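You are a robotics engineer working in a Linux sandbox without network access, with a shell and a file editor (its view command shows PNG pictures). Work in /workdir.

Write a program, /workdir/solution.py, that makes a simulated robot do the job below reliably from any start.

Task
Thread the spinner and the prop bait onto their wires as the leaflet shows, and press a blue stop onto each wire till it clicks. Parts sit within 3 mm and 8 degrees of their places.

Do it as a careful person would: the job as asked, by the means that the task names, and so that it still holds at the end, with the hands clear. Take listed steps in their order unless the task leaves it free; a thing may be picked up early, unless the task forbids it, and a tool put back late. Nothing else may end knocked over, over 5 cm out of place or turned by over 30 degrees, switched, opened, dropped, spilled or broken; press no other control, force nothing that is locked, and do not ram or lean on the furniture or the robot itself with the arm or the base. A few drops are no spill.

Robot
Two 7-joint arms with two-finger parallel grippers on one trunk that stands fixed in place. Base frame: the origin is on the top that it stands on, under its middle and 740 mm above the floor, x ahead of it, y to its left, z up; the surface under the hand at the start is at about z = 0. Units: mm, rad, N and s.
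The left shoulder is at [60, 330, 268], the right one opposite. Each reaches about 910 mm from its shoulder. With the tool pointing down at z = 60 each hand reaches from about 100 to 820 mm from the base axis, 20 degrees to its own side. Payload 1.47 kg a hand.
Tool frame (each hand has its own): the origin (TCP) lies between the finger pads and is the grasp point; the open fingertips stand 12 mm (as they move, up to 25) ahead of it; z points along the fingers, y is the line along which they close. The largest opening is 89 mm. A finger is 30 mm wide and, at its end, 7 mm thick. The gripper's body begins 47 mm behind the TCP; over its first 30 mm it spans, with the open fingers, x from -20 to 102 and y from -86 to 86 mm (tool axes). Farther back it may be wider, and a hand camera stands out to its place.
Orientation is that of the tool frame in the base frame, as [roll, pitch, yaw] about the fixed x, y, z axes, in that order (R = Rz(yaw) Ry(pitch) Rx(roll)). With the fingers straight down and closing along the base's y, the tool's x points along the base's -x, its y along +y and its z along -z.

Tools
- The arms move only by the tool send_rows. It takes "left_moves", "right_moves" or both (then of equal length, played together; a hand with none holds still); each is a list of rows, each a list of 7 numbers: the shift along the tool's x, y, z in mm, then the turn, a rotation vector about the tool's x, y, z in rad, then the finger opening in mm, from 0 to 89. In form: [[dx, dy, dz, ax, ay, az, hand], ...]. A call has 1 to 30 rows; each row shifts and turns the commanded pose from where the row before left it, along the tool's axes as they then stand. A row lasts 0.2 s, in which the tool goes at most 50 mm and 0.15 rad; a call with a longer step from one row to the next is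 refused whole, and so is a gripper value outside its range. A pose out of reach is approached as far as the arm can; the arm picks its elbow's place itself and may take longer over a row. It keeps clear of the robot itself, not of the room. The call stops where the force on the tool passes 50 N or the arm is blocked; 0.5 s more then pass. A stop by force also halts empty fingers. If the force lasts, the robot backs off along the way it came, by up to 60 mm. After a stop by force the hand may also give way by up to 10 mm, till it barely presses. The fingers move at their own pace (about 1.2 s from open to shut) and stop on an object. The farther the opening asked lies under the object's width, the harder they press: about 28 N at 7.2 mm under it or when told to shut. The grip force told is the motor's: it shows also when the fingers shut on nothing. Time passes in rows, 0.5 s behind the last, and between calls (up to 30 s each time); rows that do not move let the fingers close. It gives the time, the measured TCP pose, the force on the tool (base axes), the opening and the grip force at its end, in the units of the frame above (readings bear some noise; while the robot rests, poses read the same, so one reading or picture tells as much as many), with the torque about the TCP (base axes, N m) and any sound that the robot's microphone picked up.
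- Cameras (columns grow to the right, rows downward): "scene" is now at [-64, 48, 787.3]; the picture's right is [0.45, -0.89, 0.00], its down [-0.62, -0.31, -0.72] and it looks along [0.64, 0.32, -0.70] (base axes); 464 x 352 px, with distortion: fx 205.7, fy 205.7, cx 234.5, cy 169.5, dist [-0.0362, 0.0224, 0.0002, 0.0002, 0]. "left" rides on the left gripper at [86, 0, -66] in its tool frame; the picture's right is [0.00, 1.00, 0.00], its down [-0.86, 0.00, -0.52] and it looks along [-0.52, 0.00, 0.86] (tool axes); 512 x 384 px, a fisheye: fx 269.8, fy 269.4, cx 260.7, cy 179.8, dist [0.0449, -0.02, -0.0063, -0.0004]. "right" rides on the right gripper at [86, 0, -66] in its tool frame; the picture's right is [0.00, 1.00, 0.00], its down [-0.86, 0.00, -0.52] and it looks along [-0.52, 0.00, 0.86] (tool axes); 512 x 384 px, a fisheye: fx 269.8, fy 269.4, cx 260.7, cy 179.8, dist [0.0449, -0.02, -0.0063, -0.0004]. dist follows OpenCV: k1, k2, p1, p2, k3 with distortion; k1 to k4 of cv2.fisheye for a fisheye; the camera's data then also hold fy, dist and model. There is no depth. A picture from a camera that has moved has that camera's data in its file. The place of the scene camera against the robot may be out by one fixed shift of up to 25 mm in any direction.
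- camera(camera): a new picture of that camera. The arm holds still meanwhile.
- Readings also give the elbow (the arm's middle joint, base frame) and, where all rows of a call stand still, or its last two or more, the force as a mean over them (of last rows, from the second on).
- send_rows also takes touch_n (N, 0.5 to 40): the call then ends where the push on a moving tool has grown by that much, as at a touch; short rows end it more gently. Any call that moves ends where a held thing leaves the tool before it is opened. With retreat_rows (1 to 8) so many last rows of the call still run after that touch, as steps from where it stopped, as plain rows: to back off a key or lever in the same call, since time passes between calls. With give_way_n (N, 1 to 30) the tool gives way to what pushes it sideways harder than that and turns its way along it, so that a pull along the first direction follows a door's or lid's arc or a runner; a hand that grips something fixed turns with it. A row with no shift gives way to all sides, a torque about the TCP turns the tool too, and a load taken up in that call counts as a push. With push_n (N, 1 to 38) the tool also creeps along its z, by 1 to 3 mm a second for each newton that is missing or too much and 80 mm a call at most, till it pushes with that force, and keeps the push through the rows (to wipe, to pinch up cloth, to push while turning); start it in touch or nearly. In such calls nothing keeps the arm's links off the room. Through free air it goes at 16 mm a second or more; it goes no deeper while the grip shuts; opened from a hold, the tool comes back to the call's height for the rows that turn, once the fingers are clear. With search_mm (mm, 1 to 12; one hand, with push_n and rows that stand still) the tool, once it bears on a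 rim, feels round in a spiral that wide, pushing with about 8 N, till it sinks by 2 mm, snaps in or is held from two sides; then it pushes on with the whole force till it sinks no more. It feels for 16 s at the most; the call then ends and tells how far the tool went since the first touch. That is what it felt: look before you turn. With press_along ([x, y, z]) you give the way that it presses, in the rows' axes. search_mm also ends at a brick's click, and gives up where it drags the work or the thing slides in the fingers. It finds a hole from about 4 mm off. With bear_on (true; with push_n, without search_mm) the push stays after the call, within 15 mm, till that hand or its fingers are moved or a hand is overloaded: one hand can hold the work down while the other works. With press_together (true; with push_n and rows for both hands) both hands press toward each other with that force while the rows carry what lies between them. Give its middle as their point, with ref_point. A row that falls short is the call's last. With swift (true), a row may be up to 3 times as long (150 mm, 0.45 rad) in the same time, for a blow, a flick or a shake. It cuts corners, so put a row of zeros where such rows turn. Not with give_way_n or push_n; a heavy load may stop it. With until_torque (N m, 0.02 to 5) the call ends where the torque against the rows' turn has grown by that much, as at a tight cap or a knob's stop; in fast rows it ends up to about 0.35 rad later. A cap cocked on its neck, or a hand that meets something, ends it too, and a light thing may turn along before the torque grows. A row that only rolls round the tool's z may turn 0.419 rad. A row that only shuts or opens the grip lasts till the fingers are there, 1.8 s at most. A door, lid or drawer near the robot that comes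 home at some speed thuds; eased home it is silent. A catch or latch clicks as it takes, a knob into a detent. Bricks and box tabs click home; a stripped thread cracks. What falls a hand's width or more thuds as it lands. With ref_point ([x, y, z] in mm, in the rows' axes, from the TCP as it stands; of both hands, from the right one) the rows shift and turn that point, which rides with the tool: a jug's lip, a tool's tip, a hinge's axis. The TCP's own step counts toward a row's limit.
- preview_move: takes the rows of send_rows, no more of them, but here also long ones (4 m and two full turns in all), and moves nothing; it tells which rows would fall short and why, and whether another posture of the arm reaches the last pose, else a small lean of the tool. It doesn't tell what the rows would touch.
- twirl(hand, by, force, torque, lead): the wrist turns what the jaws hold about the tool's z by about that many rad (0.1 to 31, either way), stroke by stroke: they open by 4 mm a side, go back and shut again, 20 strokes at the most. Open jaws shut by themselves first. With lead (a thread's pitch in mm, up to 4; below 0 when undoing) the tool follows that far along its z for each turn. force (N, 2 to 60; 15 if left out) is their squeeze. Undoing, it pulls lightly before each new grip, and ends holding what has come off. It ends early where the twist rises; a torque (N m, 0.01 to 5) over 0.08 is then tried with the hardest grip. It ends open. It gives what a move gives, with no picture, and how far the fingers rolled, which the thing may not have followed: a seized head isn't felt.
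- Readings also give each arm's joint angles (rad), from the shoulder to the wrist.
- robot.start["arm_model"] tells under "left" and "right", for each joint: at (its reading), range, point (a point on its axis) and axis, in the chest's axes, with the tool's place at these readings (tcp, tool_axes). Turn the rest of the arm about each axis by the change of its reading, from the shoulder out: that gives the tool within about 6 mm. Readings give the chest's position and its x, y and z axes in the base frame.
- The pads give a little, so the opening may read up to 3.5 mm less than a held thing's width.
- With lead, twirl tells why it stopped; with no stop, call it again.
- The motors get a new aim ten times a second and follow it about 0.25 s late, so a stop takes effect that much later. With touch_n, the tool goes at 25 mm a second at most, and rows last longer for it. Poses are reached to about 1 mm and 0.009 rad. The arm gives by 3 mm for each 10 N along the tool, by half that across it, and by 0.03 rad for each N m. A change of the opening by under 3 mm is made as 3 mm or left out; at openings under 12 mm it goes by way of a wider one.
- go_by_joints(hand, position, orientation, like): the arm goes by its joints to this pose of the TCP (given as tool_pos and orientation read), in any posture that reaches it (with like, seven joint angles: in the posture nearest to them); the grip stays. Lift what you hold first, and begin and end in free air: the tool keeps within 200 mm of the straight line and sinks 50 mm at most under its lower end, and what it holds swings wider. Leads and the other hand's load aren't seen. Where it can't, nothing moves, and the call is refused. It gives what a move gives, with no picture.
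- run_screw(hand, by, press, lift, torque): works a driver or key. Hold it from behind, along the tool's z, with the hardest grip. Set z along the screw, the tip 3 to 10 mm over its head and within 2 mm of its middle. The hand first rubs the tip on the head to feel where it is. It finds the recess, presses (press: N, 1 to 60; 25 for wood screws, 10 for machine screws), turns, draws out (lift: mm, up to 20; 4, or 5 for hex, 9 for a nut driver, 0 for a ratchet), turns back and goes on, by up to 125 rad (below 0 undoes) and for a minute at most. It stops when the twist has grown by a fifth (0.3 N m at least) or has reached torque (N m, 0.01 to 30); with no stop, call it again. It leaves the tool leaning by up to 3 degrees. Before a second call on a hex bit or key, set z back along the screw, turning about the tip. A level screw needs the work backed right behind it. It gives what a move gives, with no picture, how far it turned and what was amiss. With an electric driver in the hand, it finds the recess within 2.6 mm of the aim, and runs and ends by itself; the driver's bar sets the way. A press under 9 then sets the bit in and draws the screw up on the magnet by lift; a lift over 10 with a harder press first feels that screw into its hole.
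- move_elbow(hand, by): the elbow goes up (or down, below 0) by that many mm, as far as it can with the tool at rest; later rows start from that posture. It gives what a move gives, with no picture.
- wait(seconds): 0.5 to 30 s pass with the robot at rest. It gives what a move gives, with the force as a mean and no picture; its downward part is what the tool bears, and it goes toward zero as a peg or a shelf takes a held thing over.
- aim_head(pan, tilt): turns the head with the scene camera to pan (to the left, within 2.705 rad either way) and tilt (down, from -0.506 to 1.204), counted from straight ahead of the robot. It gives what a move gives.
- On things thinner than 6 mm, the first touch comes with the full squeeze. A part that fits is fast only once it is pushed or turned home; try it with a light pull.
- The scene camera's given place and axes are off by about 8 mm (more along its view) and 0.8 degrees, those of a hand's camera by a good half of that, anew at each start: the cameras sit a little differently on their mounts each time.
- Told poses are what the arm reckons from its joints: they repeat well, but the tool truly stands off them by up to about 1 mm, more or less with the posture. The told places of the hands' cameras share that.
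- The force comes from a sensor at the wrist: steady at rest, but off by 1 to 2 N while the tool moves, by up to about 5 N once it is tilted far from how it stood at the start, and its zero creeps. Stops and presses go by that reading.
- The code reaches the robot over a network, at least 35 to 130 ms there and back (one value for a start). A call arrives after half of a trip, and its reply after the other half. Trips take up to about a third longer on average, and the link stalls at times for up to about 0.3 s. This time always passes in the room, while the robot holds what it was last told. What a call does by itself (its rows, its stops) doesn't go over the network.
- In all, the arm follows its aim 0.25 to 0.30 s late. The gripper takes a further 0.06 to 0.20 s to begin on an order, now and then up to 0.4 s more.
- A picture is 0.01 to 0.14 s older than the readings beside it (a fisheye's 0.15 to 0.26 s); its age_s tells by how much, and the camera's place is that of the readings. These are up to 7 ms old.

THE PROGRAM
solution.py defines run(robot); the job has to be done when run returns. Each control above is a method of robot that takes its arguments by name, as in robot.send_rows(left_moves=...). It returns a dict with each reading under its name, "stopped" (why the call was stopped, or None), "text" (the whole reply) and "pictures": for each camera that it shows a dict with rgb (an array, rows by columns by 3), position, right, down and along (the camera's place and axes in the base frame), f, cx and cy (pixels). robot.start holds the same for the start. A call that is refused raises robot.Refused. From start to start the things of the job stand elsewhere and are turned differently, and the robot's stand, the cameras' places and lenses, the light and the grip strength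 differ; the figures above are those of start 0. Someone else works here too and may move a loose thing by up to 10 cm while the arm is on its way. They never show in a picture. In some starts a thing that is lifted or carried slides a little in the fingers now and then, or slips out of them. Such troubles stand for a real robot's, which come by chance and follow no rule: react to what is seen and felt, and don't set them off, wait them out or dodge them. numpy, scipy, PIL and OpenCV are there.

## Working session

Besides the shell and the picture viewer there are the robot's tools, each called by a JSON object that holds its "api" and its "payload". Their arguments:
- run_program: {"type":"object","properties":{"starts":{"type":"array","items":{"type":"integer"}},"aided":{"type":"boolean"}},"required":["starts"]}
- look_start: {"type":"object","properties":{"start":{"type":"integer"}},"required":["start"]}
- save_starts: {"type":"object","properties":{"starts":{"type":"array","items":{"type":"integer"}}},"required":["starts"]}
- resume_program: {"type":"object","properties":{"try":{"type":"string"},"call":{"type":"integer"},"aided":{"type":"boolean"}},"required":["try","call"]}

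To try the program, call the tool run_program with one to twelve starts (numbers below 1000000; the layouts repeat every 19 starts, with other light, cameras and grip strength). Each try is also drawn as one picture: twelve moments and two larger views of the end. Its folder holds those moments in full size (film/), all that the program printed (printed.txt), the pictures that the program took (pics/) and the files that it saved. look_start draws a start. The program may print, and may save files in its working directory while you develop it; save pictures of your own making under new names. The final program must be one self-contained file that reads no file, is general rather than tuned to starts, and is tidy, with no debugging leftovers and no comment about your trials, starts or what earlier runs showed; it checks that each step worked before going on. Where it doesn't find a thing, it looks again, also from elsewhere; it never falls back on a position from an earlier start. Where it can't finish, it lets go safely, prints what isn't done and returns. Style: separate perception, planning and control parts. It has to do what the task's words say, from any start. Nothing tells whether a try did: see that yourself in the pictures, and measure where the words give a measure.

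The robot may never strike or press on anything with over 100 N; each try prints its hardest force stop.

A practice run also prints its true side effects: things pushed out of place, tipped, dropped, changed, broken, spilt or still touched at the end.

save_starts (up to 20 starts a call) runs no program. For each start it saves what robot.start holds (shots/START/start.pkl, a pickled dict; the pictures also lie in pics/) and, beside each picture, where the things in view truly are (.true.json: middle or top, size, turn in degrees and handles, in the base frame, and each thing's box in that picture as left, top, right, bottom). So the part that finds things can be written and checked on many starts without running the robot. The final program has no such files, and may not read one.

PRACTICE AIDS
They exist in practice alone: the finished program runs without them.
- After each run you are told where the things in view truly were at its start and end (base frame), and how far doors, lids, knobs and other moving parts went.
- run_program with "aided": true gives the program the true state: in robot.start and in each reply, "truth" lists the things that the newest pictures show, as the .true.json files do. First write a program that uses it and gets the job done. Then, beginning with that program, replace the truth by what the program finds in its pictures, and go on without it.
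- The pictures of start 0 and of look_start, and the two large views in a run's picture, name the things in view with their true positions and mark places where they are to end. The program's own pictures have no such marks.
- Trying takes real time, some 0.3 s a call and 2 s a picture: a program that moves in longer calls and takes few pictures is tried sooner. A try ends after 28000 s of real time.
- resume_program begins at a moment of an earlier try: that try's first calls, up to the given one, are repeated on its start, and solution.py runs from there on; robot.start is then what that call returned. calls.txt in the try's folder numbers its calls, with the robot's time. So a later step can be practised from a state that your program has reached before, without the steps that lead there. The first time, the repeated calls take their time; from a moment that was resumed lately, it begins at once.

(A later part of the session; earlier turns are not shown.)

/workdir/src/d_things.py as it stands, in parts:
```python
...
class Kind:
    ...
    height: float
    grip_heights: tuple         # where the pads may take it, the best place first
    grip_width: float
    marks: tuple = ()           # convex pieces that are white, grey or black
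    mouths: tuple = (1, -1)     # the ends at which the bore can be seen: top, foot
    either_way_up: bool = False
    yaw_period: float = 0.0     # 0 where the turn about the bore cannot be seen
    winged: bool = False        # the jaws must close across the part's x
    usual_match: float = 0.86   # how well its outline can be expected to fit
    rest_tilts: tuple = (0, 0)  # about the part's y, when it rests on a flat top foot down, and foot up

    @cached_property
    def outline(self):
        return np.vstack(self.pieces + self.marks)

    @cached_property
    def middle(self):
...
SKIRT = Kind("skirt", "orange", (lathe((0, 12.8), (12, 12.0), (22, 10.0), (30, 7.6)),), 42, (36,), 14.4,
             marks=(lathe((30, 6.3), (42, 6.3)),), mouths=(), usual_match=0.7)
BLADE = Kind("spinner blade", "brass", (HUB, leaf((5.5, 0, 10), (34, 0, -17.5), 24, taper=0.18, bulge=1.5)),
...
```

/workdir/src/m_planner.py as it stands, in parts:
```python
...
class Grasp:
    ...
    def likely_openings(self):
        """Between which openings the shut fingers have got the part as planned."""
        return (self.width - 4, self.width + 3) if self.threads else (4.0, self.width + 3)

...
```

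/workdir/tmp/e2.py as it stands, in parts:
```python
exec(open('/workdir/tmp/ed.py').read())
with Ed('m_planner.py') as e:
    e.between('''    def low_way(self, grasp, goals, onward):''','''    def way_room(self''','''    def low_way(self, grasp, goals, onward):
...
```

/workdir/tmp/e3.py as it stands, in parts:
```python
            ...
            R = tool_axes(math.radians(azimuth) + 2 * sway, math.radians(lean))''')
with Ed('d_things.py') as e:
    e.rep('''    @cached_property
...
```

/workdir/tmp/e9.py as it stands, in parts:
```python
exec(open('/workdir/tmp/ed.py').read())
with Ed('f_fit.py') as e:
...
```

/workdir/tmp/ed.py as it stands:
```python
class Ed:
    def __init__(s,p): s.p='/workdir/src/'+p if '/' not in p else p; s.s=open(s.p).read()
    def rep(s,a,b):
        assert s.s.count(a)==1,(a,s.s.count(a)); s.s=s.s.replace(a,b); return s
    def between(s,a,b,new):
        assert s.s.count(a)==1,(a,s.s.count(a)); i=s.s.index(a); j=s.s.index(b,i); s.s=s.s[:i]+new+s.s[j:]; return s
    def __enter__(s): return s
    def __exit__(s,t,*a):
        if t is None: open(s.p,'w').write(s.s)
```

```bash
cd /workdir && cat src/f_fit.py src/e_view.py
```

```text
SWELL_DOUBT = 0.8      # pixels by which blur and light may swell or shrink an outline


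def coverage(outline, pixels, blur, swell=0.0):
    """For each pixel, the share that the convex hull of the outline's points covers, swollen by so many pixels."""
    hull = cv2.convexHull(outline.astype(np.float32))[:, 0]
    if len(hull) < 3:
        return np.zeros(len(pixels), np.float32)
    sides = np.roll(hull, -1, 0) - hull
    normals = (sides[:, ::-1] * [1, -1] / np.maximum(np.hypot(*sides.T), 1e-6)[:, None]).astype(np.float32)
    outside = (normals @ pixels.T - (normals * hull).sum(1)[:, None]).max(0)
    return 0.5 - 0.5 * np.tanh((outside - float(swell)) / blur)


class Patch:
    """The piece of a view round one part, to be compared with the part's outline in some pose."""

    MOUTH = lathe((0, 2.1), around=8)

    def __init__(self, view, kind, middle, hidden=None, margin=4.0):
        self.view, self.kind, self.camera = view, kind, view.camera
        self.scale = view.scale(middle)
        radius = (kind.radius + margin) * self.scale + 3
        step = 1 if radius < 36 else 2
        offsets = np.arange(-int(radius), int(radius) + 1, step)
        grid = np.stack(np.meshgrid(offsets, offsets), -1).reshape(-1, 2)
        grid = (grid[np.hypot(*grid.T) < radius] + np.round(view.project(middle))).astype(np.float32)
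        shown = sample(view.clear if hidden is None else view.clear * (1 - hidden), grid) > 0.9
        self.pixels = grid[shown]
        self.colour = sample(view.member(kind.colour), self.pixels)
        self.plain = sample(view.member("plain"), self.pixels)
        self.weight = step / math.sqrt(0.09 * kind.radius * self.scale)
        self.blur = 0.6 + 0.3 * step

    @cached_property
    def spots(self):
        """Dark spots of a bore's size well inside the part's colour."""
        light = np.log(self.view.rgb.max(2) + 8)
        darkness = cv2.morphologyEx(light, cv2.MORPH_BLACKHAT, disc(max(5, 6 * self.scale)))
        solid = cv2.morphologyEx(self.view.member(self.kind.colour), cv2.MORPH_CLOSE, disc(5 * self.scale))
        inner = cv2.erode(solid, disc(max(3, 3.5 * self.scale)))
        return sample(ramp(darkness, 0.06, 0.25) * inner, self.pixels)

    def _cover(self, seat, points, blur, swell=0.0):
        return coverage(self.view.lens.project(seat.apply(points)), self.pixels, blur, swell)

    def render(self, pose, blur, swell=0.0):
        """What the part covers in its own colour, and what its marks cover."""
        seat = self.camera.inverse() @ pose
        body = np.max([self._cover(seat, piece, blur, swell) for piece in self.kind.pieces], 0)
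        marks = np.zeros_like(body)
        for mark in self.kind.marks:
            cover = self._cover(seat, mark, blur)
            facing = unit(seat.R @ (mark.mean(0) - self.kind.colour_centre)) @ -unit(seat.apply(mark.mean(0)))
            marks = np.maximum(marks, cover * (1 - body * ramp(facing, 0.1, -0.3)))
        return body * (1 - marks), marks

    def mouths(self, pose):
        seat = self.camera.inverse() @ pose
        shown = np.zeros(len(self.pixels), np.float32)
        for end in self.kind.mouths:
            facing = ramp(-end * seat.R[:, 2] @ unit(seat.p), 0.3, 0.6)
            if facing > 0:
                shown += facing * self._cover(seat, self.MOUTH + UP * (self.kind.height / 2 + end * (
                    self.kind.height / 2 - 0.5)), 1.0)
        return shown

    def misfit(self, pose, blur=1.0, swell=0.0):
        body, marks = self.render(pose, self.blur * blur, swell)
        rows = [body - self.colour]
        if self.kind.marks:
            rows.append(0.7 * (marks - self.plain))
        if self.kind.mouths and self.scale > 0.95:
            rows.append(1.5 * (self.mouths(pose) - self.spots))
        return np.concatenate(rows) * self.weight

    def agreement(self, pose):
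        """Pixels that both outline and picture give to the part, and pixels that either does."""
        body, marks = self.render(pose, self.blur)
        near = self.render(pose, 4.0)[0] > 0.12
        seen = np.minimum(self.colour * near, 1 - marks)
        return np.array([np.minimum(body, seen).sum(), np.maximum(body, seen).sum()]) * self.weight ** 2


def descend(residuals, size, steps, rounds):
    """Damped Gauss-Newton from zero; gives the parameters and the sum of squares."""
    x = np.zeros(size)
    r = residuals(x)
    for _ in range(rounds):
        J = np.column_stack([(residuals(x + d) - r) / h for d, h in zip(np.diag(steps), steps)])
        step = -np.linalg.solve(J.T @ J + np.diag(1e-3 / steps ** 2), J.T @ r)
        for share in (1.6, 0.8, 0.25):
            trial = residuals(x + share * step)
            if trial @ trial < r @ r:
                break
        else:
            break
        x, r = x + share * step, trial
        if (np.abs(share * step) < 0.3 * steps).all():
            break
    return x, float(r @ r)


def refine(kind, patches, guess, shift_doubt, turn_doubt, axes=np.eye(3), rounds=6):
    """Fits a part's pose to the patches. The doubts say how far it may leave the guess along and about the axes."""
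    middle = guess.apply(kind.middle)
    doubt = np.concatenate([shift_doubt, turn_doubt, [SWELL_DOUBT]])
    free = np.flatnonzero(doubt > 0)
    steps = np.repeat([0.15, 0.015, 0.15], [3, 3, 1])[free]

    def pose_of(x):
        change = np.zeros(7)
        change[free] = x
        R = turn(axes @ change[3:6]) @ guess.R
        return Pose(middle + axes @ change[:3] - R @ kind.middle, R)

    x = np.zeros(len(free))
    for blur, count in ((2.0, 2), (1.0, rounds)):
        def residuals(dx):
            pose = pose_of(x + dx)
            misfits = [patch.misfit(pose, blur, (x + dx)[-1]) for patch in patches]
            return np.concatenate(misfits + [(x + dx) / doubt[free]])
        dx, cost = descend(residuals, len(free), steps, count)
        x = x + dx
    pose = pose_of(x)
    both, either = np.sum([patch.agreement(pose) for patch in patches], 0)
    return Part(kind, pose, float(both / max(either, 1e-6)), cost)


def resting_axes(kind):
    """The ways in which a part may rest on a level top, each as a list of axes at different turns."""
    def turns(R, period):
        yaws = np.arange(0, period - 0.01, math.pi / 8) if period else [0.0]
        return [turn(UP * yaw) @ R for yaw in yaws]

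    ways = {"standing": turns(turn([0, kind.rest_tilts[0], 0]), kind.yaw_period),
            "lying": turns(turn([math.pi / 2, 0, 0]), math.pi if kind.either_way_up else 2 * math.pi)}
    if not kind.either_way_up:
        ways["inverted"] = turns(turn([math.pi, 0, 0]) @ turn([0, kind.rest_tilts[1], 0]), kind.yaw_period)
    return ways


def fit_resting(kind, patches, centre, rounds=6):
    """The best of a part's resting poses, with the middle of its colour near the centre."""
    fits = []
    for way, choices in resting_axes(kind).items():
        guesses = [Pose(centre - R @ kind.colour_centre, R) for R in choices]
        guesses.sort(key=lambda pose: sum(np.square(patch.misfit(pose, 1.5)).sum() for patch in patches))
        lying = way == "lying"
        lean = 0.2 if kind.winged else 0.03
        for guess in guesses[:2 if lying or kind.winged else 1]:
            doubt = (0.06, 0, 1.0) if lying and not kind.winged else (lean, lean, 1.0 if kind.yaw_period else 0)
            fit = refine(kind, patches, guess, (20, 20, 8), doubt, frame_along(UP, guess.R[:, 0]), rounds)
            fits.append(replace(fit, cost=fit.cost if way == "standing" else 1.15 * fit.cost + 3))
    return min(fits, key=lambda fit: fit.cost)


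def edge_strength(view, pixels, normals, reach=1.2):
    """How sharply the picture changes across these pixels; zero where the hand hides them."""
    inner, outer = pixels - reach * normals, pixels + reach * normals
    step = np.linalg.norm(sample(view.root_rgb, outer) - sample(view.root_rgb, inner), axis=-1)
    return (np.sqrt(np.minimum(step, 5.0)) - 0.55) * (sample(view.clear, inner) * sample(view.clear, outer) > 0.8)


def rim_strength(kind, places, axes, views, reach=1.2, aside=0.0):
    """For many poses of a winged part, how much of an edge the views show at points of its rims and its hub's sides."""
    rims, along_rims = (lines @ axes.transpose(0, 2, 1) for lines in kind.rims)
    bores, total, count = axes[:, None, :, 2], 0.0, 0.1
    spine = bores * np.linspace(1.5, kind.height - 1.5, 5)[:, None]
    directions = np.hstack([along_rims, np.repeat(bores, 2 * spine.shape[1], 1)])
    for view in views:
        across = HUB_RADIUS * unit(np.cross(bores, places[:, None] - view.camera.p))
        points = places[:, None] + np.hstack([rims, spine + across, spine - across])
        pixels = view.project(points)
        normals = unit(view.project(points + 0.2 * directions) - pixels)[..., ::-1] * [1, -1]
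        strength = edge_strength(view, pixels + aside * normals, normals, reach)
        total, count = total + np.minimum(strength, 1.0), count + (strength != 0)
    return total / count


def fit_rims(kind, views, spot, ground):
    """The resting pose of a winged part that the edges round a spot bear out best, whatever its faces mirror."""
    chance = np.random.default_rng(0)

    def merit(places, axes, reach):
        above = places[:, 2] + (axes[:, 2] @ kind.outline.T).min(1) - ground
        return rim_strength(kind, places, axes, views, reach).mean(1) - 0.02 * np.maximum(0, -above - 1)

    axes = Rotation.from_quat(chance.normal(size=(6000, 4))).as_matrix()
    axes = axes[np.argsort(np.ptp(axes[:, 2] @ kind.outline.T, axis=1))[:1800]]
    anchors = np.array([piece.mean(0) for piece in kind.pieces] + [kind.colour_centre])
    places = spot - (axes @ anchors[chance.integers(len(anchors), size=len(axes)), :, None])[..., 0]
    for keep, brood, spread, reach in ((60, 14, 2.5, 3.0), (30, 20, 1.8, 2.2), (14, 30, 1.2, 1.6), (8, 40, 0.8, 1.2),
                                       (4, 60, 0.5, 1.2), (2, 80, 0.3, 1.2), (1, 120, 0.2, 1.2)):
        best = np.argsort(-merit(places, axes, reach))[:keep]
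        change = spread * chance.normal(size=(keep, brood, 6)) * [0.7, 0.7, 0.7, 0.08, 0.04, 0.04] * (np.arange(brood) > 0)[:, None]
        turned = axes[best, None] @ Rotation.from_rotvec(change[..., 3:].reshape(-1, 3)).as_matrix().reshape(keep, brood, 3, 3)
        places = (places[best, None] + change[..., :3] + (axes[best, None] - turned) @ kind.colour_centre).reshape(-1, 3)
        axes = turned.reshape(-1, 3, 3)
    best = merit(places, axes, 1.2).argmax()
    pose = Pose(places[best], axes[best])
    return Part(kind, pose, rim_match(kind, pose, views))


def rim_match(kind, pose, views):
    """High where edges run all along the rims, but not beside them, and the hub has the part's colour."""
    on, inside, outside = (rim_strength(kind, pose.p[None], pose.R[None], views, aside=aside)[0] for aside in (0, -4, 4))
    hub = pose.apply(lathe((4, 2), (8, 2), around=4))
    colour = np.mean([sample(view.member(kind.colour), view.project(hub)) for view in views])
    weakest = np.percentile(np.convolve(on, np.ones(5) / 5, "valid"), 15)
    return kind.usual_match * float(np.mean(on - (inside + outside) / 2) + 0.5 * weakest + 0.45 * min(colour, 0.7) - 0.2)


# ======================================================================================
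# Perception
# ======================================================================================

WOOD = np.array([1.24, 1.0, 0.73])
WOOD_CHROMA = np.array([0.075, 0.082])
# For each colour: its hue about the wood's chroma, the hue's tolerance, and how far from the wood it lies.
COLOURS = {"red": (-0.27, 0.28, 0.24), "orange": (0.27, 0.28, 0.17), "brass": (1.40, 0.95, 0.085),
           "yellow": (1.62, 0.40, 0.14), "green": (2.50, 0.45, 0.16), "blue": (-2.05, 0.45, 0.26),
           "plain": (-2.32, 0.60, 0.075)}


def ramp(x, zero, one):
    return np.clip((x - zero) / (one - zero), 0, 1)


def sample(image, pixels):
    """Bilinear samples at (..., 2) pixels; zero outside the picture."""
    flat = np.asarray(pixels, np.float32).reshape(-1, 2)
    grid = np.resize(flat, (len(flat) // 512 + 1, 512, 2))
    values = cv2.remap(image, grid, None, cv2.INTER_LINEAR)
    return values.reshape((-1,) + image.shape[2:])[:len(flat)].reshape(np.shape(pixels)[:-1] + image.shape[2:])


def disc(diameter):
    size = int(diameter) // 2 * 2 + 1
    return cv2.getStructuringElement(cv2.MORPH_ELLIPSE, (size, size))


@dataclass
class Eye:
    """The hand's camera: its seat in the tool frame, and the gains that undo its colour cast."""
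    mount: Pose = CAMERA_MOUNT
    gains: np.ndarray = field(default_factory=lambda: np.ones(3))

    def balance(self, views):
        """Sets the gains so that the bench, which fills the warmer half of the pictures, takes the colour WOOD."""
        pixels = np.vstack([view.raw[20:200:4, 60:-60:4].reshape(-1, 3) for view in views]).astype(float)
        pixels = pixels[pixels[:, 1] > 30]
        cast = np.log(pixels[:, [0, 2]].clip(1) / pixels[:, 1:2])
        warmth = cast[:, 0] - cast[:, 1]
        mode = np.median(cast[warmth > np.median(warmth)], 0)
        for _ in range(4):
            mode = np.median(cast[np.linalg.norm(cast - mode, axis=1) < 0.12], 0)
        self.gains = WOOD / np.exp([mode[0], 0, mode[1]])


class View:
    """One picture of the hand's camera, with the maps that are worked out from it."""

    def __init__(self, picture, tool, opening, eye):
        self.picture = picture
        self.raw = np.asarray(picture["rgb"])
        self.lens = Lens(np.array([picture["f"], picture["fy"]]), np.array([picture["cx"], picture["cy"]]),
                         np.array(picture["dist"]))
        self.tool = tool
        self.opening = opening
        self.eye = eye
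        self._members = {}

    def afresh(self):
        """The same view without the maps that were worked out before the camera was known."""
        return View(self.picture, self.tool, self.opening, self.eye)

    @property
    def camera(self):
        return self.tool @ self.eye.mount

    def project(self, points):
        return self.lens.project(self.camera.local(points))

    def rays(self, pixels):
        return self.lens.rays(pixels) @ self.camera.R.T

    def on_level(self, pixels, z):
        """Where the rays of these pixels meet the level z."""
        rays, origin = self.rays(pixels), self.camera.p
        return origin + rays * ((z - origin[2]) / np.minimum(rays[..., 2], -0.05))[..., None]

    def scale(self, point):
        """Pixels to a mm at this point."""
        return float(self.lens.focal[0] / norm(point - self.camera.p))

    def sees(self, points):
        return sample(self.clear, self.project(points)) > 0.9

    def shadow(self, faces):
        """1 on the pixels that show any of these flat faces, each given by its corners."""
        mask = np.zeros(self.raw.shape[:2], np.float32)
        for corners in faces:
            rim = np.vstack([np.linspace(a, b, 24) for a, b in zip(corners, np.roll(corners, -1, 0))])
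            cv2.fillPoly(mask, [np.round(self.project(rim) * 8).astype(np.int32)], 1, shift=3)
        return mask

    def outline_mask(self, shapes):
        """1 on the pixels within the convex outline of any of these sets of points."""
        mask = np.zeros(self.raw.shape[:2], np.float32)
        for points in shapes:
            cv2.fillConvexPoly(mask, cv2.convexHull(np.round(self.project(points) * 8).astype(np.int32)), 1, shift=3)
        return mask

    @cached_property
    def clear(self):
        """1 where the picture shows the room, 0 on the hand and in the lens's dark corners."""
        boxes = np.concatenate([finger_boxes(self.opening), PALM_BOXES[:1]])
        mask = 1 - self.outline_mask(self.tool.apply(box_corners(boxes)))
        rows, columns = np.indices(mask.shape)
        mask[np.hypot(columns - self.lens.centre[0], rows - self.lens.centre[1]) > 1.04 * self.lens.focal[0]] = 0
        return cv2.erode(mask, disc(3), borderValue=0)

    @cached_property
    def rgb(self):
        return cv2.GaussianBlur(self.raw.astype(np.float32), (0, 0), 0.6) * self.eye.gains.astype(np.float32)

    @cached_property
    def root_rgb(self):
        """In this, an edge in the shade counts about as much as one in the light."""
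        return np.sqrt(self.rgb)

    @cached_property
    def grey(self):
        return self.rgb.mean(2)

    @cached_property
    def light(self):
        return np.log(self.grey + 8)

    @cached_property
    def ink(self):
        """Thin dark marks."""
        return ramp(cv2.morphologyEx(self.light, cv2.MORPH_BLACKHAT, disc(7)), 0.08, 0.4)

    @cached_property
    def warmth(self):
        """Red less blue: high on wood, nil on grey things however bright."""
        return self.rgb[..., 0] - self.rgb[..., 2]

    @cached_property
    def chroma(self):
        return -np.diff(self.rgb, axis=2) / (self.rgb.sum(2, keepdims=True) + 12)

    @cached_property
    def glints(self):
        """The patches that outshine their surroundings, numbered."""
        around = cv2.medianBlur(self.grey.clip(0, 255).astype(np.uint8), 61) + 8.0
        bright = (self.grey > 1.35 * around) | (self.raw[..., 1] > 225)
        return cv2.connectedComponents(bright.astype(np.uint8))[1].astype(np.float32)

    def _with_glints(self, share):
        """Adds the glints that the colour runs round."""
        rims = cv2.dilate(self.glints, disc(7)).astype(int) * (self.glints == 0)
        ringed = np.bincount(rims.ravel(), share.ravel(), int(self.glints.max()) + 1) > 0.3 * np.bincount(
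            rims.ravel(), None, int(self.glints.max()) + 1)
        ringed[0] = False
        return cv2.morphologyEx(np.maximum(share, ringed[self.glints.astype(int)]), cv2.MORPH_CLOSE, disc(5))

    def against(self, ground):
        """This view with, where the mask marks a grey ground, only that counted as plain which stands out from it."""
        blur, weights = 9 * self.lens.focal[0] / self.camera.p[2], ground * self.clear
        for _ in range(4):
            sheen = cv2.GaussianBlur(weights * self.light, (0, 0), blur) / (cv2.GaussianBlur(weights, (0, 0), blur) + 1e-6)
            odd = ramp(np.abs(self.light - sheen), 0.06, 0.16)
            weights = ground * self.clear * (1.01 - odd)
        other = copy.copy(self)
        other._members = {"plain": np.where(ground > 0, odd, self.member("plain")).astype(np.float32)}
        return other

    def member(self, colour):
        """For each pixel, the share that has this colour."""
        if colour not in self._members:
            hue, tolerance, full = COLOURS[colour]
            offset = self.chroma - WOOD_CHROMA
            size = np.linalg.norm(offset, axis=2)
            off_hue = np.abs(wrap(np.arctan2(offset[..., 1], offset[..., 0]) - hue))
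            share = ramp(size, 0.25 * full, full) * ramp(off_hue, 1.25 * tolerance, 0.75 * tolerance)
            if colour == "plain":
                share *= ramp(size, 0.2, 0.15)
            if colour == "blue":
                share *= ramp(size, 0.12, 0.16)
            share = share.astype(np.float32)
            if colour in ("brass", "yellow", "green"):
                share = cv2.morphologyEx(self._with_glints(share), cv2.MORPH_OPEN, disc(5))
            self._members[colour] = share.astype(np.float32)
        return self._members[colour]
```

```bash
cd /workdir && cat src/h_find.py
```

```text
FAINT_BELIEF, LEAST_BELIEF, FIRM_BELIEF = 0.45, 0.68, 0.85


def trace(image, view, points, directions, reach, ridge=False):
    """Looks across lines for a rising edge, or for a thin line. Gives the pixels found, the normals, the contrast."""
    pixels = view.project(points)
    tangents = unit(view.project(points + 0.1 * directions) - pixels)
    normals = np.stack([-tangents[:, 1], tangents[:, 0]], 1)
    across = np.arange(-reach - 3.5, reach + 3.6, 0.25)
    lines = pixels[:, None] + across[:, None] * normals[:, None]
    profiles = np.mean([sample(image, lines + along * tangents[:, None]) for along in (-1, 0, 1)], 0)
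    if ridge:
        left, middle, right = profiles[:, :-24], profiles[:, 12:-12], profiles[:, 24:]
        response = np.linalg.norm(middle - (left + right) / 2, axis=-1) - 0.5 * np.linalg.norm(left - right, axis=-1)
    else:
        response = 4 * ndimage.gaussian_filter1d(profiles, 2, axis=1, order=1)[:, 12:-12]
    rows, peak = np.arange(len(points)), response.argmax(1)
    inner = np.clip(peak, 1, response.shape[1] - 2)
    a, b, c = (response[rows, inner + k] for k in (-1, 0, 1))
    offset = across[12:-12][inner] + 0.25 * np.clip((a - c) / (2 * (a - 2 * b + c) - 1e-9), -1, 1)
    return pixels + normals * offset[:, None], normals, np.where(peak == inner, b, 0)


@dataclass
class Trace:
    """Model points, in the holder's frame or the tool's, with where one view shows their lines to be."""
    view: View
    points: np.ndarray
    pixels: np.ndarray
    normals: np.ndarray
    doubt: float
    on_hand: bool = False

    def misfit(self, holder_pose, mount):
        seat = mount.inverse() if self.on_hand else (self.view.tool @ mount).inverse() @ holder_pose
        return ((self.view.lens.project(seat.apply(self.points)) - self.pixels) * self.normals).sum(1) / self.doubt


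def trace_fingers(view, reach):
    points, directions = finger_outline(view.opening)
    pixels, normals, contrast = trace(view.grey, view, view.tool.apply(points), directions @ view.tool.R.T, reach)
    good = contrast > 6
    return Trace(view, points[good], pixels[good], normals[good], 0.35, on_hand=True)


def trace_plate(view, holder, reach):
    """The edges of the plate's top, where its grey gives way to the wood that its sides mirror."""
    points, directions = [], []
    for axis, side in itertools.product((0, 1), (1, -1)):
        out = np.eye(3)[axis] * side
        along = np.cross(UP, out)
        spread = np.arange(6 - holder.HALF[1 - axis], holder.HALF[1 - axis] - 5, 6.0)
        points.append(out * holder.HALF[axis] + holder.TOP * UP + np.outer(spread, along))
        directions.append(np.tile(along, (len(spread), 1)))
    points, directions = np.vstack(points), np.vstack(directions)
    world = holder.pose.apply(points)
    pixels, normals, contrast = trace(view.warmth, view, world, directions @ holder.pose.R.T, reach)
    good = (contrast > 3) & (sample(view.clear, pixels + 4 * normals) * sample(view.clear, pixels - 4 * normals) > 0.9)
    good &= sample(view.member("plain"), pixels - 3 * normals) > 0.6
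    return Trace(view, points[good], pixels[good], normals[good], 0.9)


def trace_wire(view, holder, wire, bare_from, reach):
    world = holder.on_wire(wire, np.arange(wire.tip - 2, bare_from + 6, -3.0))
    if len(world):
        steps = np.linalg.norm(view.project(world + UP) - view.project(world), axis=1)
        world = world[view.sees(world) & (steps > 0.22)]
    if not len(world):
        return Trace(view, np.zeros((0, 3)), np.zeros((0, 2)), np.zeros((0, 2)), 1.0)
    pixels, normals, contrast = trace(view.rgb, view, world, np.tile(UP, (len(world), 1)), reach, ridge=True)
    good = (contrast > 9) & (sample(view.clear, pixels + 4 * normals) * sample(view.clear, pixels - 4 * normals) > 0.9)
    return Trace(view, holder.pose.local(world[good]), pixels[good], normals[good], 0.45)


def adjust(traces, holder, mount, mount_doubt):
    """Fits the holder's place, and the camera's seat within its doubt, to the traces."""
    def poses(x):
        return (holder.pose @ flat_pose(x[:2], x[2] / 100), mount @ Pose(x[3:6], turn(x[6:] / 1000)))

    def residuals(x):
        return np.concatenate([line.misfit(*poses(x)) for line in traces] + [x / np.append([9, 9, 9], mount_doubt)])

    fit = least_squares(residuals, np.zeros(9), loss="cauchy", f_scale=1.5, max_nfev=25)
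    holder_pose, mount = poses(fit.x)
    return Holder(holder_pose), mount, int((np.abs(fit.fun[:-9]) < 1.5).sum())


def seat_camera(eye, finger_views):
    """Finds where the camera sits from the fingers that it sees."""
    nowhere = Holder(flat_pose((0, 0), 0))
    start = eye.mount

    def edginess(shift):
        eye.mount = start @ Pose(np.array(shift, float), np.eye(3))
        return sum(np.minimum(trace(view.grey, view, view.tool.apply(finger_outline(view.opening)[0]),
                                    finger_outline(view.opening)[1] @ view.tool.R.T, 2.5)[2], 15).sum()
                   for view in finger_views)

    shift = max(itertools.product(range(-10, 11, 2), range(-10, 11, 2), range(-18, 19, 6)), key=edginess)
    eye.mount = start @ Pose(np.array(shift, float), np.eye(3))
    for reach in (5, 3, 2):
        _, eye.mount, _ = adjust([trace_fingers(view, reach) for view in finger_views], nowhere, eye.mount,
                                 [8, 8, 12, 9, 9, 9])


def measure_holder(scene, views, finger_views=()):
    """Fits the holder to its edges and wires, and with views of the fingers the camera's seat as well.

    Gives the holder and the number of points that bear it out."""
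    holder, eye, support = scene.holder, views[0].eye, 0
    for reach in (6, 3, 2):
        traces = [trace_plate(view, holder, reach) for view in views]
        if reach < 6:
            traces += [trace_wire(view, holder, wire, scene.stack_top(wire), reach + 0.5)
                       for view in views for wire in WIRES]
        traces += [trace_fingers(view, 2) for view in finger_views]
        holder, mount, support = adjust(traces, holder, eye.mount, [6, 6, 6, 12, 12, 12] if finger_views else [1e-3] * 6)
        if finger_views:
            eye.mount = mount
    return holder, support


def find_holder(plan, yaws):
    """The plate is a grey oblong in the wood, with two dark clamps. Which end is which is left open."""
    plain = plan.layer(lambda view: view.member("plain"), Holder.TOP)
    x, y = Holder.HALF
    terms = [(1.0, rim_boxes(x - 8, y - 8, 0, 8)), (0.5, [(-x, x, -y, y)]), (-1.0, rim_boxes(x, y, 2, 10))]
    score, pose = plan.placements([(plain, terms)], yaws)[0]
    return Holder(pose) if score > 0.95 else None


def orient_holder(holder, views):
    """Turns the holder so that the labels lie toward its -y, and the wire that stands higher toward its x."""
    def evidence(pose):
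        labels = pose.apply(np.vstack([grid_points(np.arange(x - 20, x + 20), np.arange(-32, -25), [Holder.TOP])
                                       for x in (-50, 50)]))
        stub = Holder(pose).on_wire(PROP_BAIT, np.arange(SPINNER.tip + 3, PROP_BAIT.tip - 1, 2.0))
        ink = [sample(view.ink, view.project(labels)).mean() for view in views if view.sees(labels).mean() > 0.9]
        line = [np.minimum(trace(view.rgb, view, stub, np.tile(UP, (len(stub), 1)), 1.5, True)[2], 20).mean()
                for view in views if view.sees(stub).all()]
        return np.median(ink or [0]) / 0.3, np.median(line or [0]) / 40

    turned = holder.pose @ flat_pose((0, 0), math.pi)
    return Holder(max((holder.pose, turned), key=lambda pose: sum(evidence(pose))))


def find_boards(plan):
    """Boards are lighter than the bench and cast a shadow on it. Gives the job's own, and another job's."""
    def relief(view):
        fine = np.clip(view.light - cv2.GaussianBlur(view.light, (0, 0), 6), -0.08, 0.08)
        return fine * (1 - cv2.dilate(view.member("plain"), disc(5)))

    def oblongs(half, count):
        terms = [(sign / 2, rim_boxes(*half, *band)[pair]) for sign, band in ((1, (-6, 0)), (-1, (0, 6)))
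                 for pair in (slice(0, 2), slice(2, 4))]
        found = plan.placements([(layer, terms)], np.arange(0, math.pi, 0.025), count, (230, 115))
        return [pose for score, pose in found if score > 0.05]

    layer, boards = plan.layer(relief, Board.TOP), []
    for pose in oblongs(Board.HALF, 2):
        choices = [Board(pose @ flat_pose((0, 0), yaw), pins) for yaw in (0, math.pi) for pins in Board.PATTERNS]
        boards.append(max(choices, key=lambda board: pin_evidence(board, plan.views)))
        layer[boards[-1].covers(np.dstack([plan.places, layer]), 10)] = 0
    return boards, next((OtherBoard(pose) for pose in oblongs(OtherBoard.HALF, 1)), None)


def pin_evidence(board, views):
    total = 0.0
    for place in board.pin_places(Board.TOP + 4):
        dots = [sample(cv2.dilate(view.ink, disc(7)), view.project(place)) for view in views if view.sees(place)]
        total += min(0.3, np.median(dots or [0.1])) - 0.1
    return total


def find_leaflet(plan):
    """The leaflet's front edge parts the wood from paper with print on it."""
    plain = plan.layer(lambda view: view.member("plain"), 0)
    wood = plan.layer(lambda view: ramp(np.linalg.norm(view.chroma - WOOD_CHROMA, axis=2), 0.07, 0.04), 0)
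    ink = plan.layer(lambda view: view.ink * view.member("plain"), 0)
    w = Leaflet.HALF_WIDTH
    pattern = [(plain, [(1.0, [(-w, w, 0, 12)])]),
               (wood, [(1.0, [(-w, w, -12, 0)]), (0.3, [(-w - 20, -w, 0, 10), (w, w + 20, 0, 10)])]),
               (np.minimum(cv2.blur(ink, (15, 15)), 0.05), [(12.0, [(-w, w, 30, 110)])])]
    score, pose = plan.placements(pattern, np.arange(0, 2 * math.pi, 0.03))[0]
    return Leaflet(pose) if score > 2.15 else None


def find_cloth(plan):
    """Points over any broad heap of blue cloth."""
    heap = cv2.morphologyEx((plan.layer(lambda view: view.member("blue"), 40) > 0.35).astype(np.uint8),
                            cv2.MORPH_OPEN, disc(40 / plan.cell))
    places = plan.places[::2, ::2][heap[::2, ::2] > 0]
    return np.vstack([np.column_stack([places, np.full(len(places), z)]) for z in (45, 90)])


def find_scene(views, finger_views):
    """All but the parts; None if the holder is not in the views. Also refines the camera's seat."""
    centre = np.mean([view.camera.p for view in views], 0) + [40, 0, 0]
    fine, coarse = Plan(views, centre, 440, 2.0), Plan(views, centre, 440, 3.0)
    holder = find_holder(fine, np.arange(0, math.pi, 0.04))
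    if holder is None:
        return None
    scene = Scene(holder, [], None, find_leaflet(coarse), find_cloth(coarse))
    scene.holder = orient_holder(measure_holder(scene, views)[0], views)
    scene.holder = measure_holder(scene, views, finger_views)[0]
    scene.boards, scene.other_board = find_boards(fine)
    return scene


def find_holder_again(scene, views):
    """The holder where it was or, if it has been moved, near by; None if the views do not show it."""
    if not views:
        return None
    holder, support = measure_holder(scene, views)
    DBG('support', support)
    if support < 45:
        found = find_holder(Plan(views, scene.holder.pose.p, 220, 2.0), scene.holder.yaw + np.arange(-1.5, 1.5, 0.04))
        if found:
            holder, support = measure_holder(replace(scene, holder=found), views)
    return holder if support >= 45 else None


def sights(kind, views, scene):
    """The views as they tell this kind of part from its ground, each with a mask of where it cannot."""
    holder, threaded, pairs = scene.holder, [part.pose.apply(part.kind.outline) for part in scene.threaded()], []
    for view in views:
        hidden = cv2.dilate(view.outline_mask(threaded), disc(5))
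        if kind.colour == "plain":
            top = view.shadow([holder.plate(-2.0)]) * (1 - cv2.dilate(view.outline_mask(holder.fittings), disc(3)))
            faces = [holder.plate(1.5, z) for z in (0, holder.TOP / 2, holder.TOP)]
            grey = np.maximum(view.shadow(faces + (scene.leaflet.faces if scene.leaflet else [])),
                              view.outline_mask(holder.fittings))
            view, hidden = view.against(top), np.maximum(hidden, grey - top)
        pairs.append((view, hidden))
    return pairs


def spots_of(kind, sight, scene):
    """Places where several views agree on a blob of the part's colour and size."""
    views = [view for view, _ in sight]
    maps = [cv2.GaussianBlur(view.member(kind.colour), (0, 0), 1.5) for view in views]
    section = ConvexHull(kind.skin[:, :2]).volume
    spots = []
    for view, hidden in sight:
        mask = view.member(kind.colour) * view.clear * (1 - hidden)
        if scene.leaflet:
            mask *= 1 - view.shadow(scene.leaflet.faces)
        mask = cv2.morphologyEx((mask > 0.5).astype(np.uint8), cv2.MORPH_OPEN, disc(3))
        _, _, stats, centres = cv2.connectedComponentsWithStats(cv2.morphologyEx(mask, cv2.MORPH_CLOSE, disc(3)))
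        for area, pixel in zip(stats[1:, cv2.CC_STAT_AREA], centres[1:]):
            foot = view.on_level(pixel, 0)
            size = area / view.scale(foot) ** 2
            if not 0.15 * section < size < 5 * section or unit(view.camera.p - foot)[2] < 0.5:
                continue
            heights = np.arange(3, 48, 2.0)
            places = np.array([view.on_level(pixel, z) for z in heights])
            seen = np.array([other.sees(places) for other in views])
            shares = np.array([sample(share, other.project(places)) for other, share in zip(views, maps)])
            support = (shares * seen).sum(0) / (seen.sum(0) + 0.3)
            best = np.argmax(support - 0.002 * np.abs(heights - scene.ground(foot) - kind.colour_centre[2]))
            if support[best] > 0.3 and scene.may_hold_parts(places[best]):
                spots.append((support[best] * min(3, seen[:, best].sum()), places[best]))
    kept = []
    for _, place in sorted(spots, key=lambda spot: -spot[0]):
        if all(norm((place - other)[:2]) > 0.5 * kind.radius + 6 for other in kept):
            kept.append(place)
    return kept


def patches_of(kind, sight, middle, most):
    """Patches from the views that show this place best."""
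    ring = middle + kind.radius * 0.7 * np.array([heading(a) for a in np.arange(0, 6, 0.8)] + [UP * 0])
    shown = [(view.sees(ring).mean(), view, hidden) for view, hidden in sight]
    shown = sorted((entry for entry in shown if entry[0] > 0.5), key=lambda entry: -entry[0] * entry[1].scale(middle))
    patches = [Patch(view, kind, middle, hidden) for _, view, hidden in shown[:most]]
    return [patch for patch in patches if len(patch.pixels) > 20]


def belief(part, scene):
    """How well a fit bears out that this is the part, and that it rests on the bench or on what the job uses."""
    above = np.percentile(part.skin[:, 2] - scene.ground(part.skin), 1)
    leeway = 12.0 if part.kind is PROPELLER else 4.0
    return float(part.match / part.kind.usual_match - 0.04 * max(0.0, above - leeway, -above - 8))


def fit_part(kind, patches, spot, scene, rounds):
    """The part at a spot by its colour or, as wings may mirror the wood, by its edges."""
    fit = fit_resting(kind, patches, spot, rounds)
    if kind.winged and belief(fit, scene) < FIRM_BELIEF:
        by_rims = fit_rims(kind, [patch.view for patch in patches], spot, scene.ground(spot))
        if belief(by_rims, scene) > FAINT_BELIEF:
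            again = fit_resting(kind, patches, by_rims.pose.apply(kind.colour_centre), rounds)
            fit = again if again.cost < fit.cost else fit
            if len(patches) > 2 and belief(fit, scene) < min(FIRM_BELIEF, belief(by_rims, scene) + 0.1):
                return replace(by_rims, match=min(by_rims.match, 0.98 * FIRM_BELIEF * kind.usual_match))
    return fit


def find_parts(kinds, views, scene, known=(), least=LEAST_BELIEF):
    """The likeliest parts of these kinds, as many of each as it is listed, apart from those already known."""
    def taken(place, parts):
        return any(cKDTree(part.skin).query(place)[0] < 5 or norm(part.middle - place) < 11 for part in parts)

    fits = []
    for kind in dict.fromkeys(kinds):
        sight = sights(kind, views, scene)
        for place in spots_of(kind, sight, scene):
            patches = [] if taken(place, known) else patches_of(kind, sight, place, 4)
            if patches:
                fits.append(fit_part(kind, patches, place, scene, rounds=3))
    wanted, parts = list(kinds), []
    for fit in sorted(fits, key=lambda fit: -belief(fit, scene)):
        decoys = [decoy for decoy in scene.decoys if decoy.kind is fit.kind and belief(fit, scene) < FIRM_BELIEF]
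        if fit.kind in wanted and belief(fit, scene) > least and not taken(fit.middle, parts + decoys + list(known)):
            wanted.remove(fit.kind)
            parts.append(settled(fit, scene))
    return parts


def settled(part, scene):
    """A part that stands nearly straight is set straight, and one that is nearly on a top is set on it."""
    R, sign = part.pose.R, np.sign(part.axis[2])
    if not any(part.kind.rest_tilts) and angle_between(part.axis, sign * UP) < (0.14 if part.kind.winged else 0.09):
        R = turn_onto(part.axis, sign * UP) @ R
    part = replace(part, pose=Pose(part.middle - R @ part.kind.middle, R))
    above = part.skin[:, 2].min() - scene.ground(part.middle)
    seats = [boss for board in scene.boards for boss in board.bosses_under(part.middle)]
    if not seats or part.kind is not PROPELLER:
        seats.append(0.0)
    above -= min(seats, key=lambda seat: abs(above - seat))
    DBG('settled', part.kind.name, 'above', round(float(above), 1))
    return replace(part, pose=part.pose.shifted(-above * UP)) if -7 < above < (6.5 if part.kind is SKIRT else 4.5) else part


def bears_out(patch, part):
    """Whether this one view shows the part where it is fitted."""
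    both, either = patch.agreement(part.pose)
    return both > 0.6 * part.kind.usual_match * either or (
        part.kind.winged and rim_strength(part.kind, part.pose.p[None], part.pose.R[None], [patch.view]).mean() > 0.3)


def find_again(part, views, scene):
    """The part from close by, if the newest view still shows it where it was."""
    kind, centre = part.kind, part.pose.apply(part.kind.colour_centre)
    sight = sights(kind, views, scene)
    for place in [place for place in spots_of(kind, sight, scene) if norm((place - centre)[:2]) < 9] + [centre]:
        patches = patches_of(kind, sight, place, len(views))
        if patches:
            fit = fit_part(kind, patches, place, scene, rounds=6)
            DBG('again', kind.name, fit.middle, fit.axis, round(belief(fit, scene), 2), len(patches))
            if belief(fit, scene) > LEAST_BELIEF and all(bears_out(patch, fit) for patch in patches if patch.view is sight[-1][0]):
                backward = kind is STOP and bore_evidence(fit, views) < 0
                DBG('bore', round(bore_evidence(fit, views), 2)) if kind is STOP else 0
                return settled(replace(fit, pose=fit.flipped) if backward else fit, scene)
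    return None


def bore_evidence(stop, views):
    """Above nil where close views show a stop's bore at its foot and none at its top; below nil if the other way."""
    total, offsets = 0.0, grid_points((-0.8, 0, 0.8), (-0.8, 0, 0.8), [0])[:, None]
    for view, (z, end) in itertools.product(views, ((0, -1), (STOP.height, 1))):
        centre = stop.pose.apply(z * UP)
        facing = end * stop.axis @ unit(view.camera.p - centre)
        if facing > 0.45 and view.scale(centre) > 0.95 and view.sees(centre):
            ring, hole = (np.log(sample(view.rgb[..., 2], view.project(stop.pose.apply(offsets + circle))) + 4)
                          for circle in (lathe((z, 3.3)), lathe((z, 0.9))))
            total -= end * facing * ((np.percentile(ring, 30, axis=1) - hole.mean(1)).max() - 0.13)
    return total


def outlines_of(shapes, pose, view):
    """Pixels along the outlines of these convex pieces, and the normals there."""
    pixels, normals = [], []
    for shape in shapes:
        hull = cv2.convexHull(view.project(pose.apply(shape)).astype(np.float32))[:, 0]
        for a, b in zip(hull, np.roll(hull, -1, 0)):
            count = max(1, round(norm(b - a)))
            pixels.append(a + np.outer(np.arange(count) + 0.5, b - a) / count)
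            normals.append(np.tile(unit(b - a)[::-1] * [1, -1], (count, 1)))
    return np.vstack(pixels), np.vstack(normals)


def contours_of(kind, pose, view):
    """The outlines of a part's pieces, and of the end that faces the camera with its bore."""
    end = 1 if pose.R[:, 2] @ (view.camera.p - pose.apply(kind.middle)) > 0 else -1
    z = kind.height * (end + 1) / 2
    rim = kind.outline[np.abs(kind.outline[:, 2] - z) < 1e-6]
    shapes = list(kind.pieces) + [mark for mark in kind.marks if kind is SKIRT] + [rim]
    if end in kind.mouths or kind is SKIRT:
        shapes += [lathe((z, MOUTH_RADIUS))] * 2
    return outlines_of(shapes, pose, view)


def find_slide(kind, held, pad, views):
    """How far a held part has slid across the line of sight, in the tool frame."""
    across = frame_along(pad - views[0].eye.mount.p)[:, 0]
    slides = np.arange(-11, 11.1, 0.2)
    score = -0.15 * np.abs(slides) * len(views)
    for view in views:
        pixels, normals = contours_of(kind, view.tool @ held, view)
        shifts = view.project(view.tool.apply(pad + np.outer(slides, across))) - view.project(view.tool.apply(pad))
        score += (edge_strength(view, pixels + shifts[:, None], normals) * np.abs(normals[:, 1])).sum(1)
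    score = ndimage.gaussian_filter1d(score, 2.5)
    DBG_SLIDE(kind, slides, score)
    return across * slides[score.argmax()]


def find_yaw(part, views):
    """The turn of a threaded part about its wire, from the edges along its wings or round its eyes."""
    kind = part.kind
    rims = [wing[:24] for wing in kind.pieces[1:]] + [eye[10:] for eye in kind.marks]

    def edginess(yaw):
        pose, total = Pose(part.pose.p, turn(UP * yaw)), 0.0
        for view, rim in itertools.product(views, rims):
            points = pose.apply(rim)
            along = unit(view.project(np.roll(points, -1, 0)) - view.project(np.roll(points, 1, 0)))
            strength = edge_strength(view, view.project(points), along[:, ::-1] * [1, -1])
            total += strength[np.hypot(rim[:, 0], rim[:, 1]) > 10].sum()
        return total

    if kind.winged:
        return max(np.arange(0, kind.yaw_period, 0.02), key=edginess)
    patches = [Patch(view, kind, part.middle) for view in views]
    return min(np.arange(0, kind.yaw_period, 0.04), key=lambda yaw: sum(
        np.square(patch.misfit(Pose(part.pose.p, turn(UP * yaw)))).sum() for patch in patches))


def shows(part, views):
    """Whether the part's colour fills its outline and, as grey things may lie behind a grey part, edges run along it."""
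    kind, filling, edges = part.kind, [], []
    for view in views:
        patch = Patch(view, kind, part.middle)
        filling.extend(patch.colour[patch.render(part.pose, patch.blur)[0] > 0.9])
        strength = edge_strength(view, *outlines_of(kind.pieces[1:] or kind.pieces, part.pose, view))
        edges.extend(strength[strength != 0])
    DBG('shows', len(edges), len(filling) and round(float(np.mean(filling)), 2), len(edges) and round(float(np.percentile(edges, 30)), 2))
    return (len(filling) > 30 and len(edges) > 25 and np.mean(filling) > 0.5
            and (kind.colour != "plain" or np.percentile(edges, 30) > 0.25))


def find_on_wire(kind, wire, scene, views):
    """The wire's next part, if the views show it on its seat."""
    part = scene.seated(kind, wire, scene.holder.yaw)
    views = [view for view in views if view.sees(part.middle)]
    if views and kind.yaw_period:
        part = scene.seated(kind, wire, find_yaw(part, views))
    DBG('on wire', kind.name, round(math.degrees(part.yaw)))
    return part if shows(part, views) else None
```

```bash
cd /workdir && python3 - <<'E'
exec(open('/workdir/tmp/ed.py').read())
with Ed('d_things.py') as e:
    e.rep("""    usual_match: float = 0.86 ""","""    soft: bool = False          # it may squash in the grip
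    usual_match: float = 0.86 """)
    e.rep("mouths=(), usual_match=0.7)","mouths=(), soft=True, usual_match=0.7)")
with Ed('m_planner.py') as e:
    e.rep("""        return (self.width - 4, self.width + 3) if self.threads else (4.0, self.width + 3)""",
"""        return (self.width - 4 if self.threads and not self.kind.soft else 4.0), self.width + 3""")
E
python3 -c "exec(open('dev.py').read())"; ls tmp/INJECT
```

```text
ls: cannot access 'tmp/INJECT': No such file or directory
```

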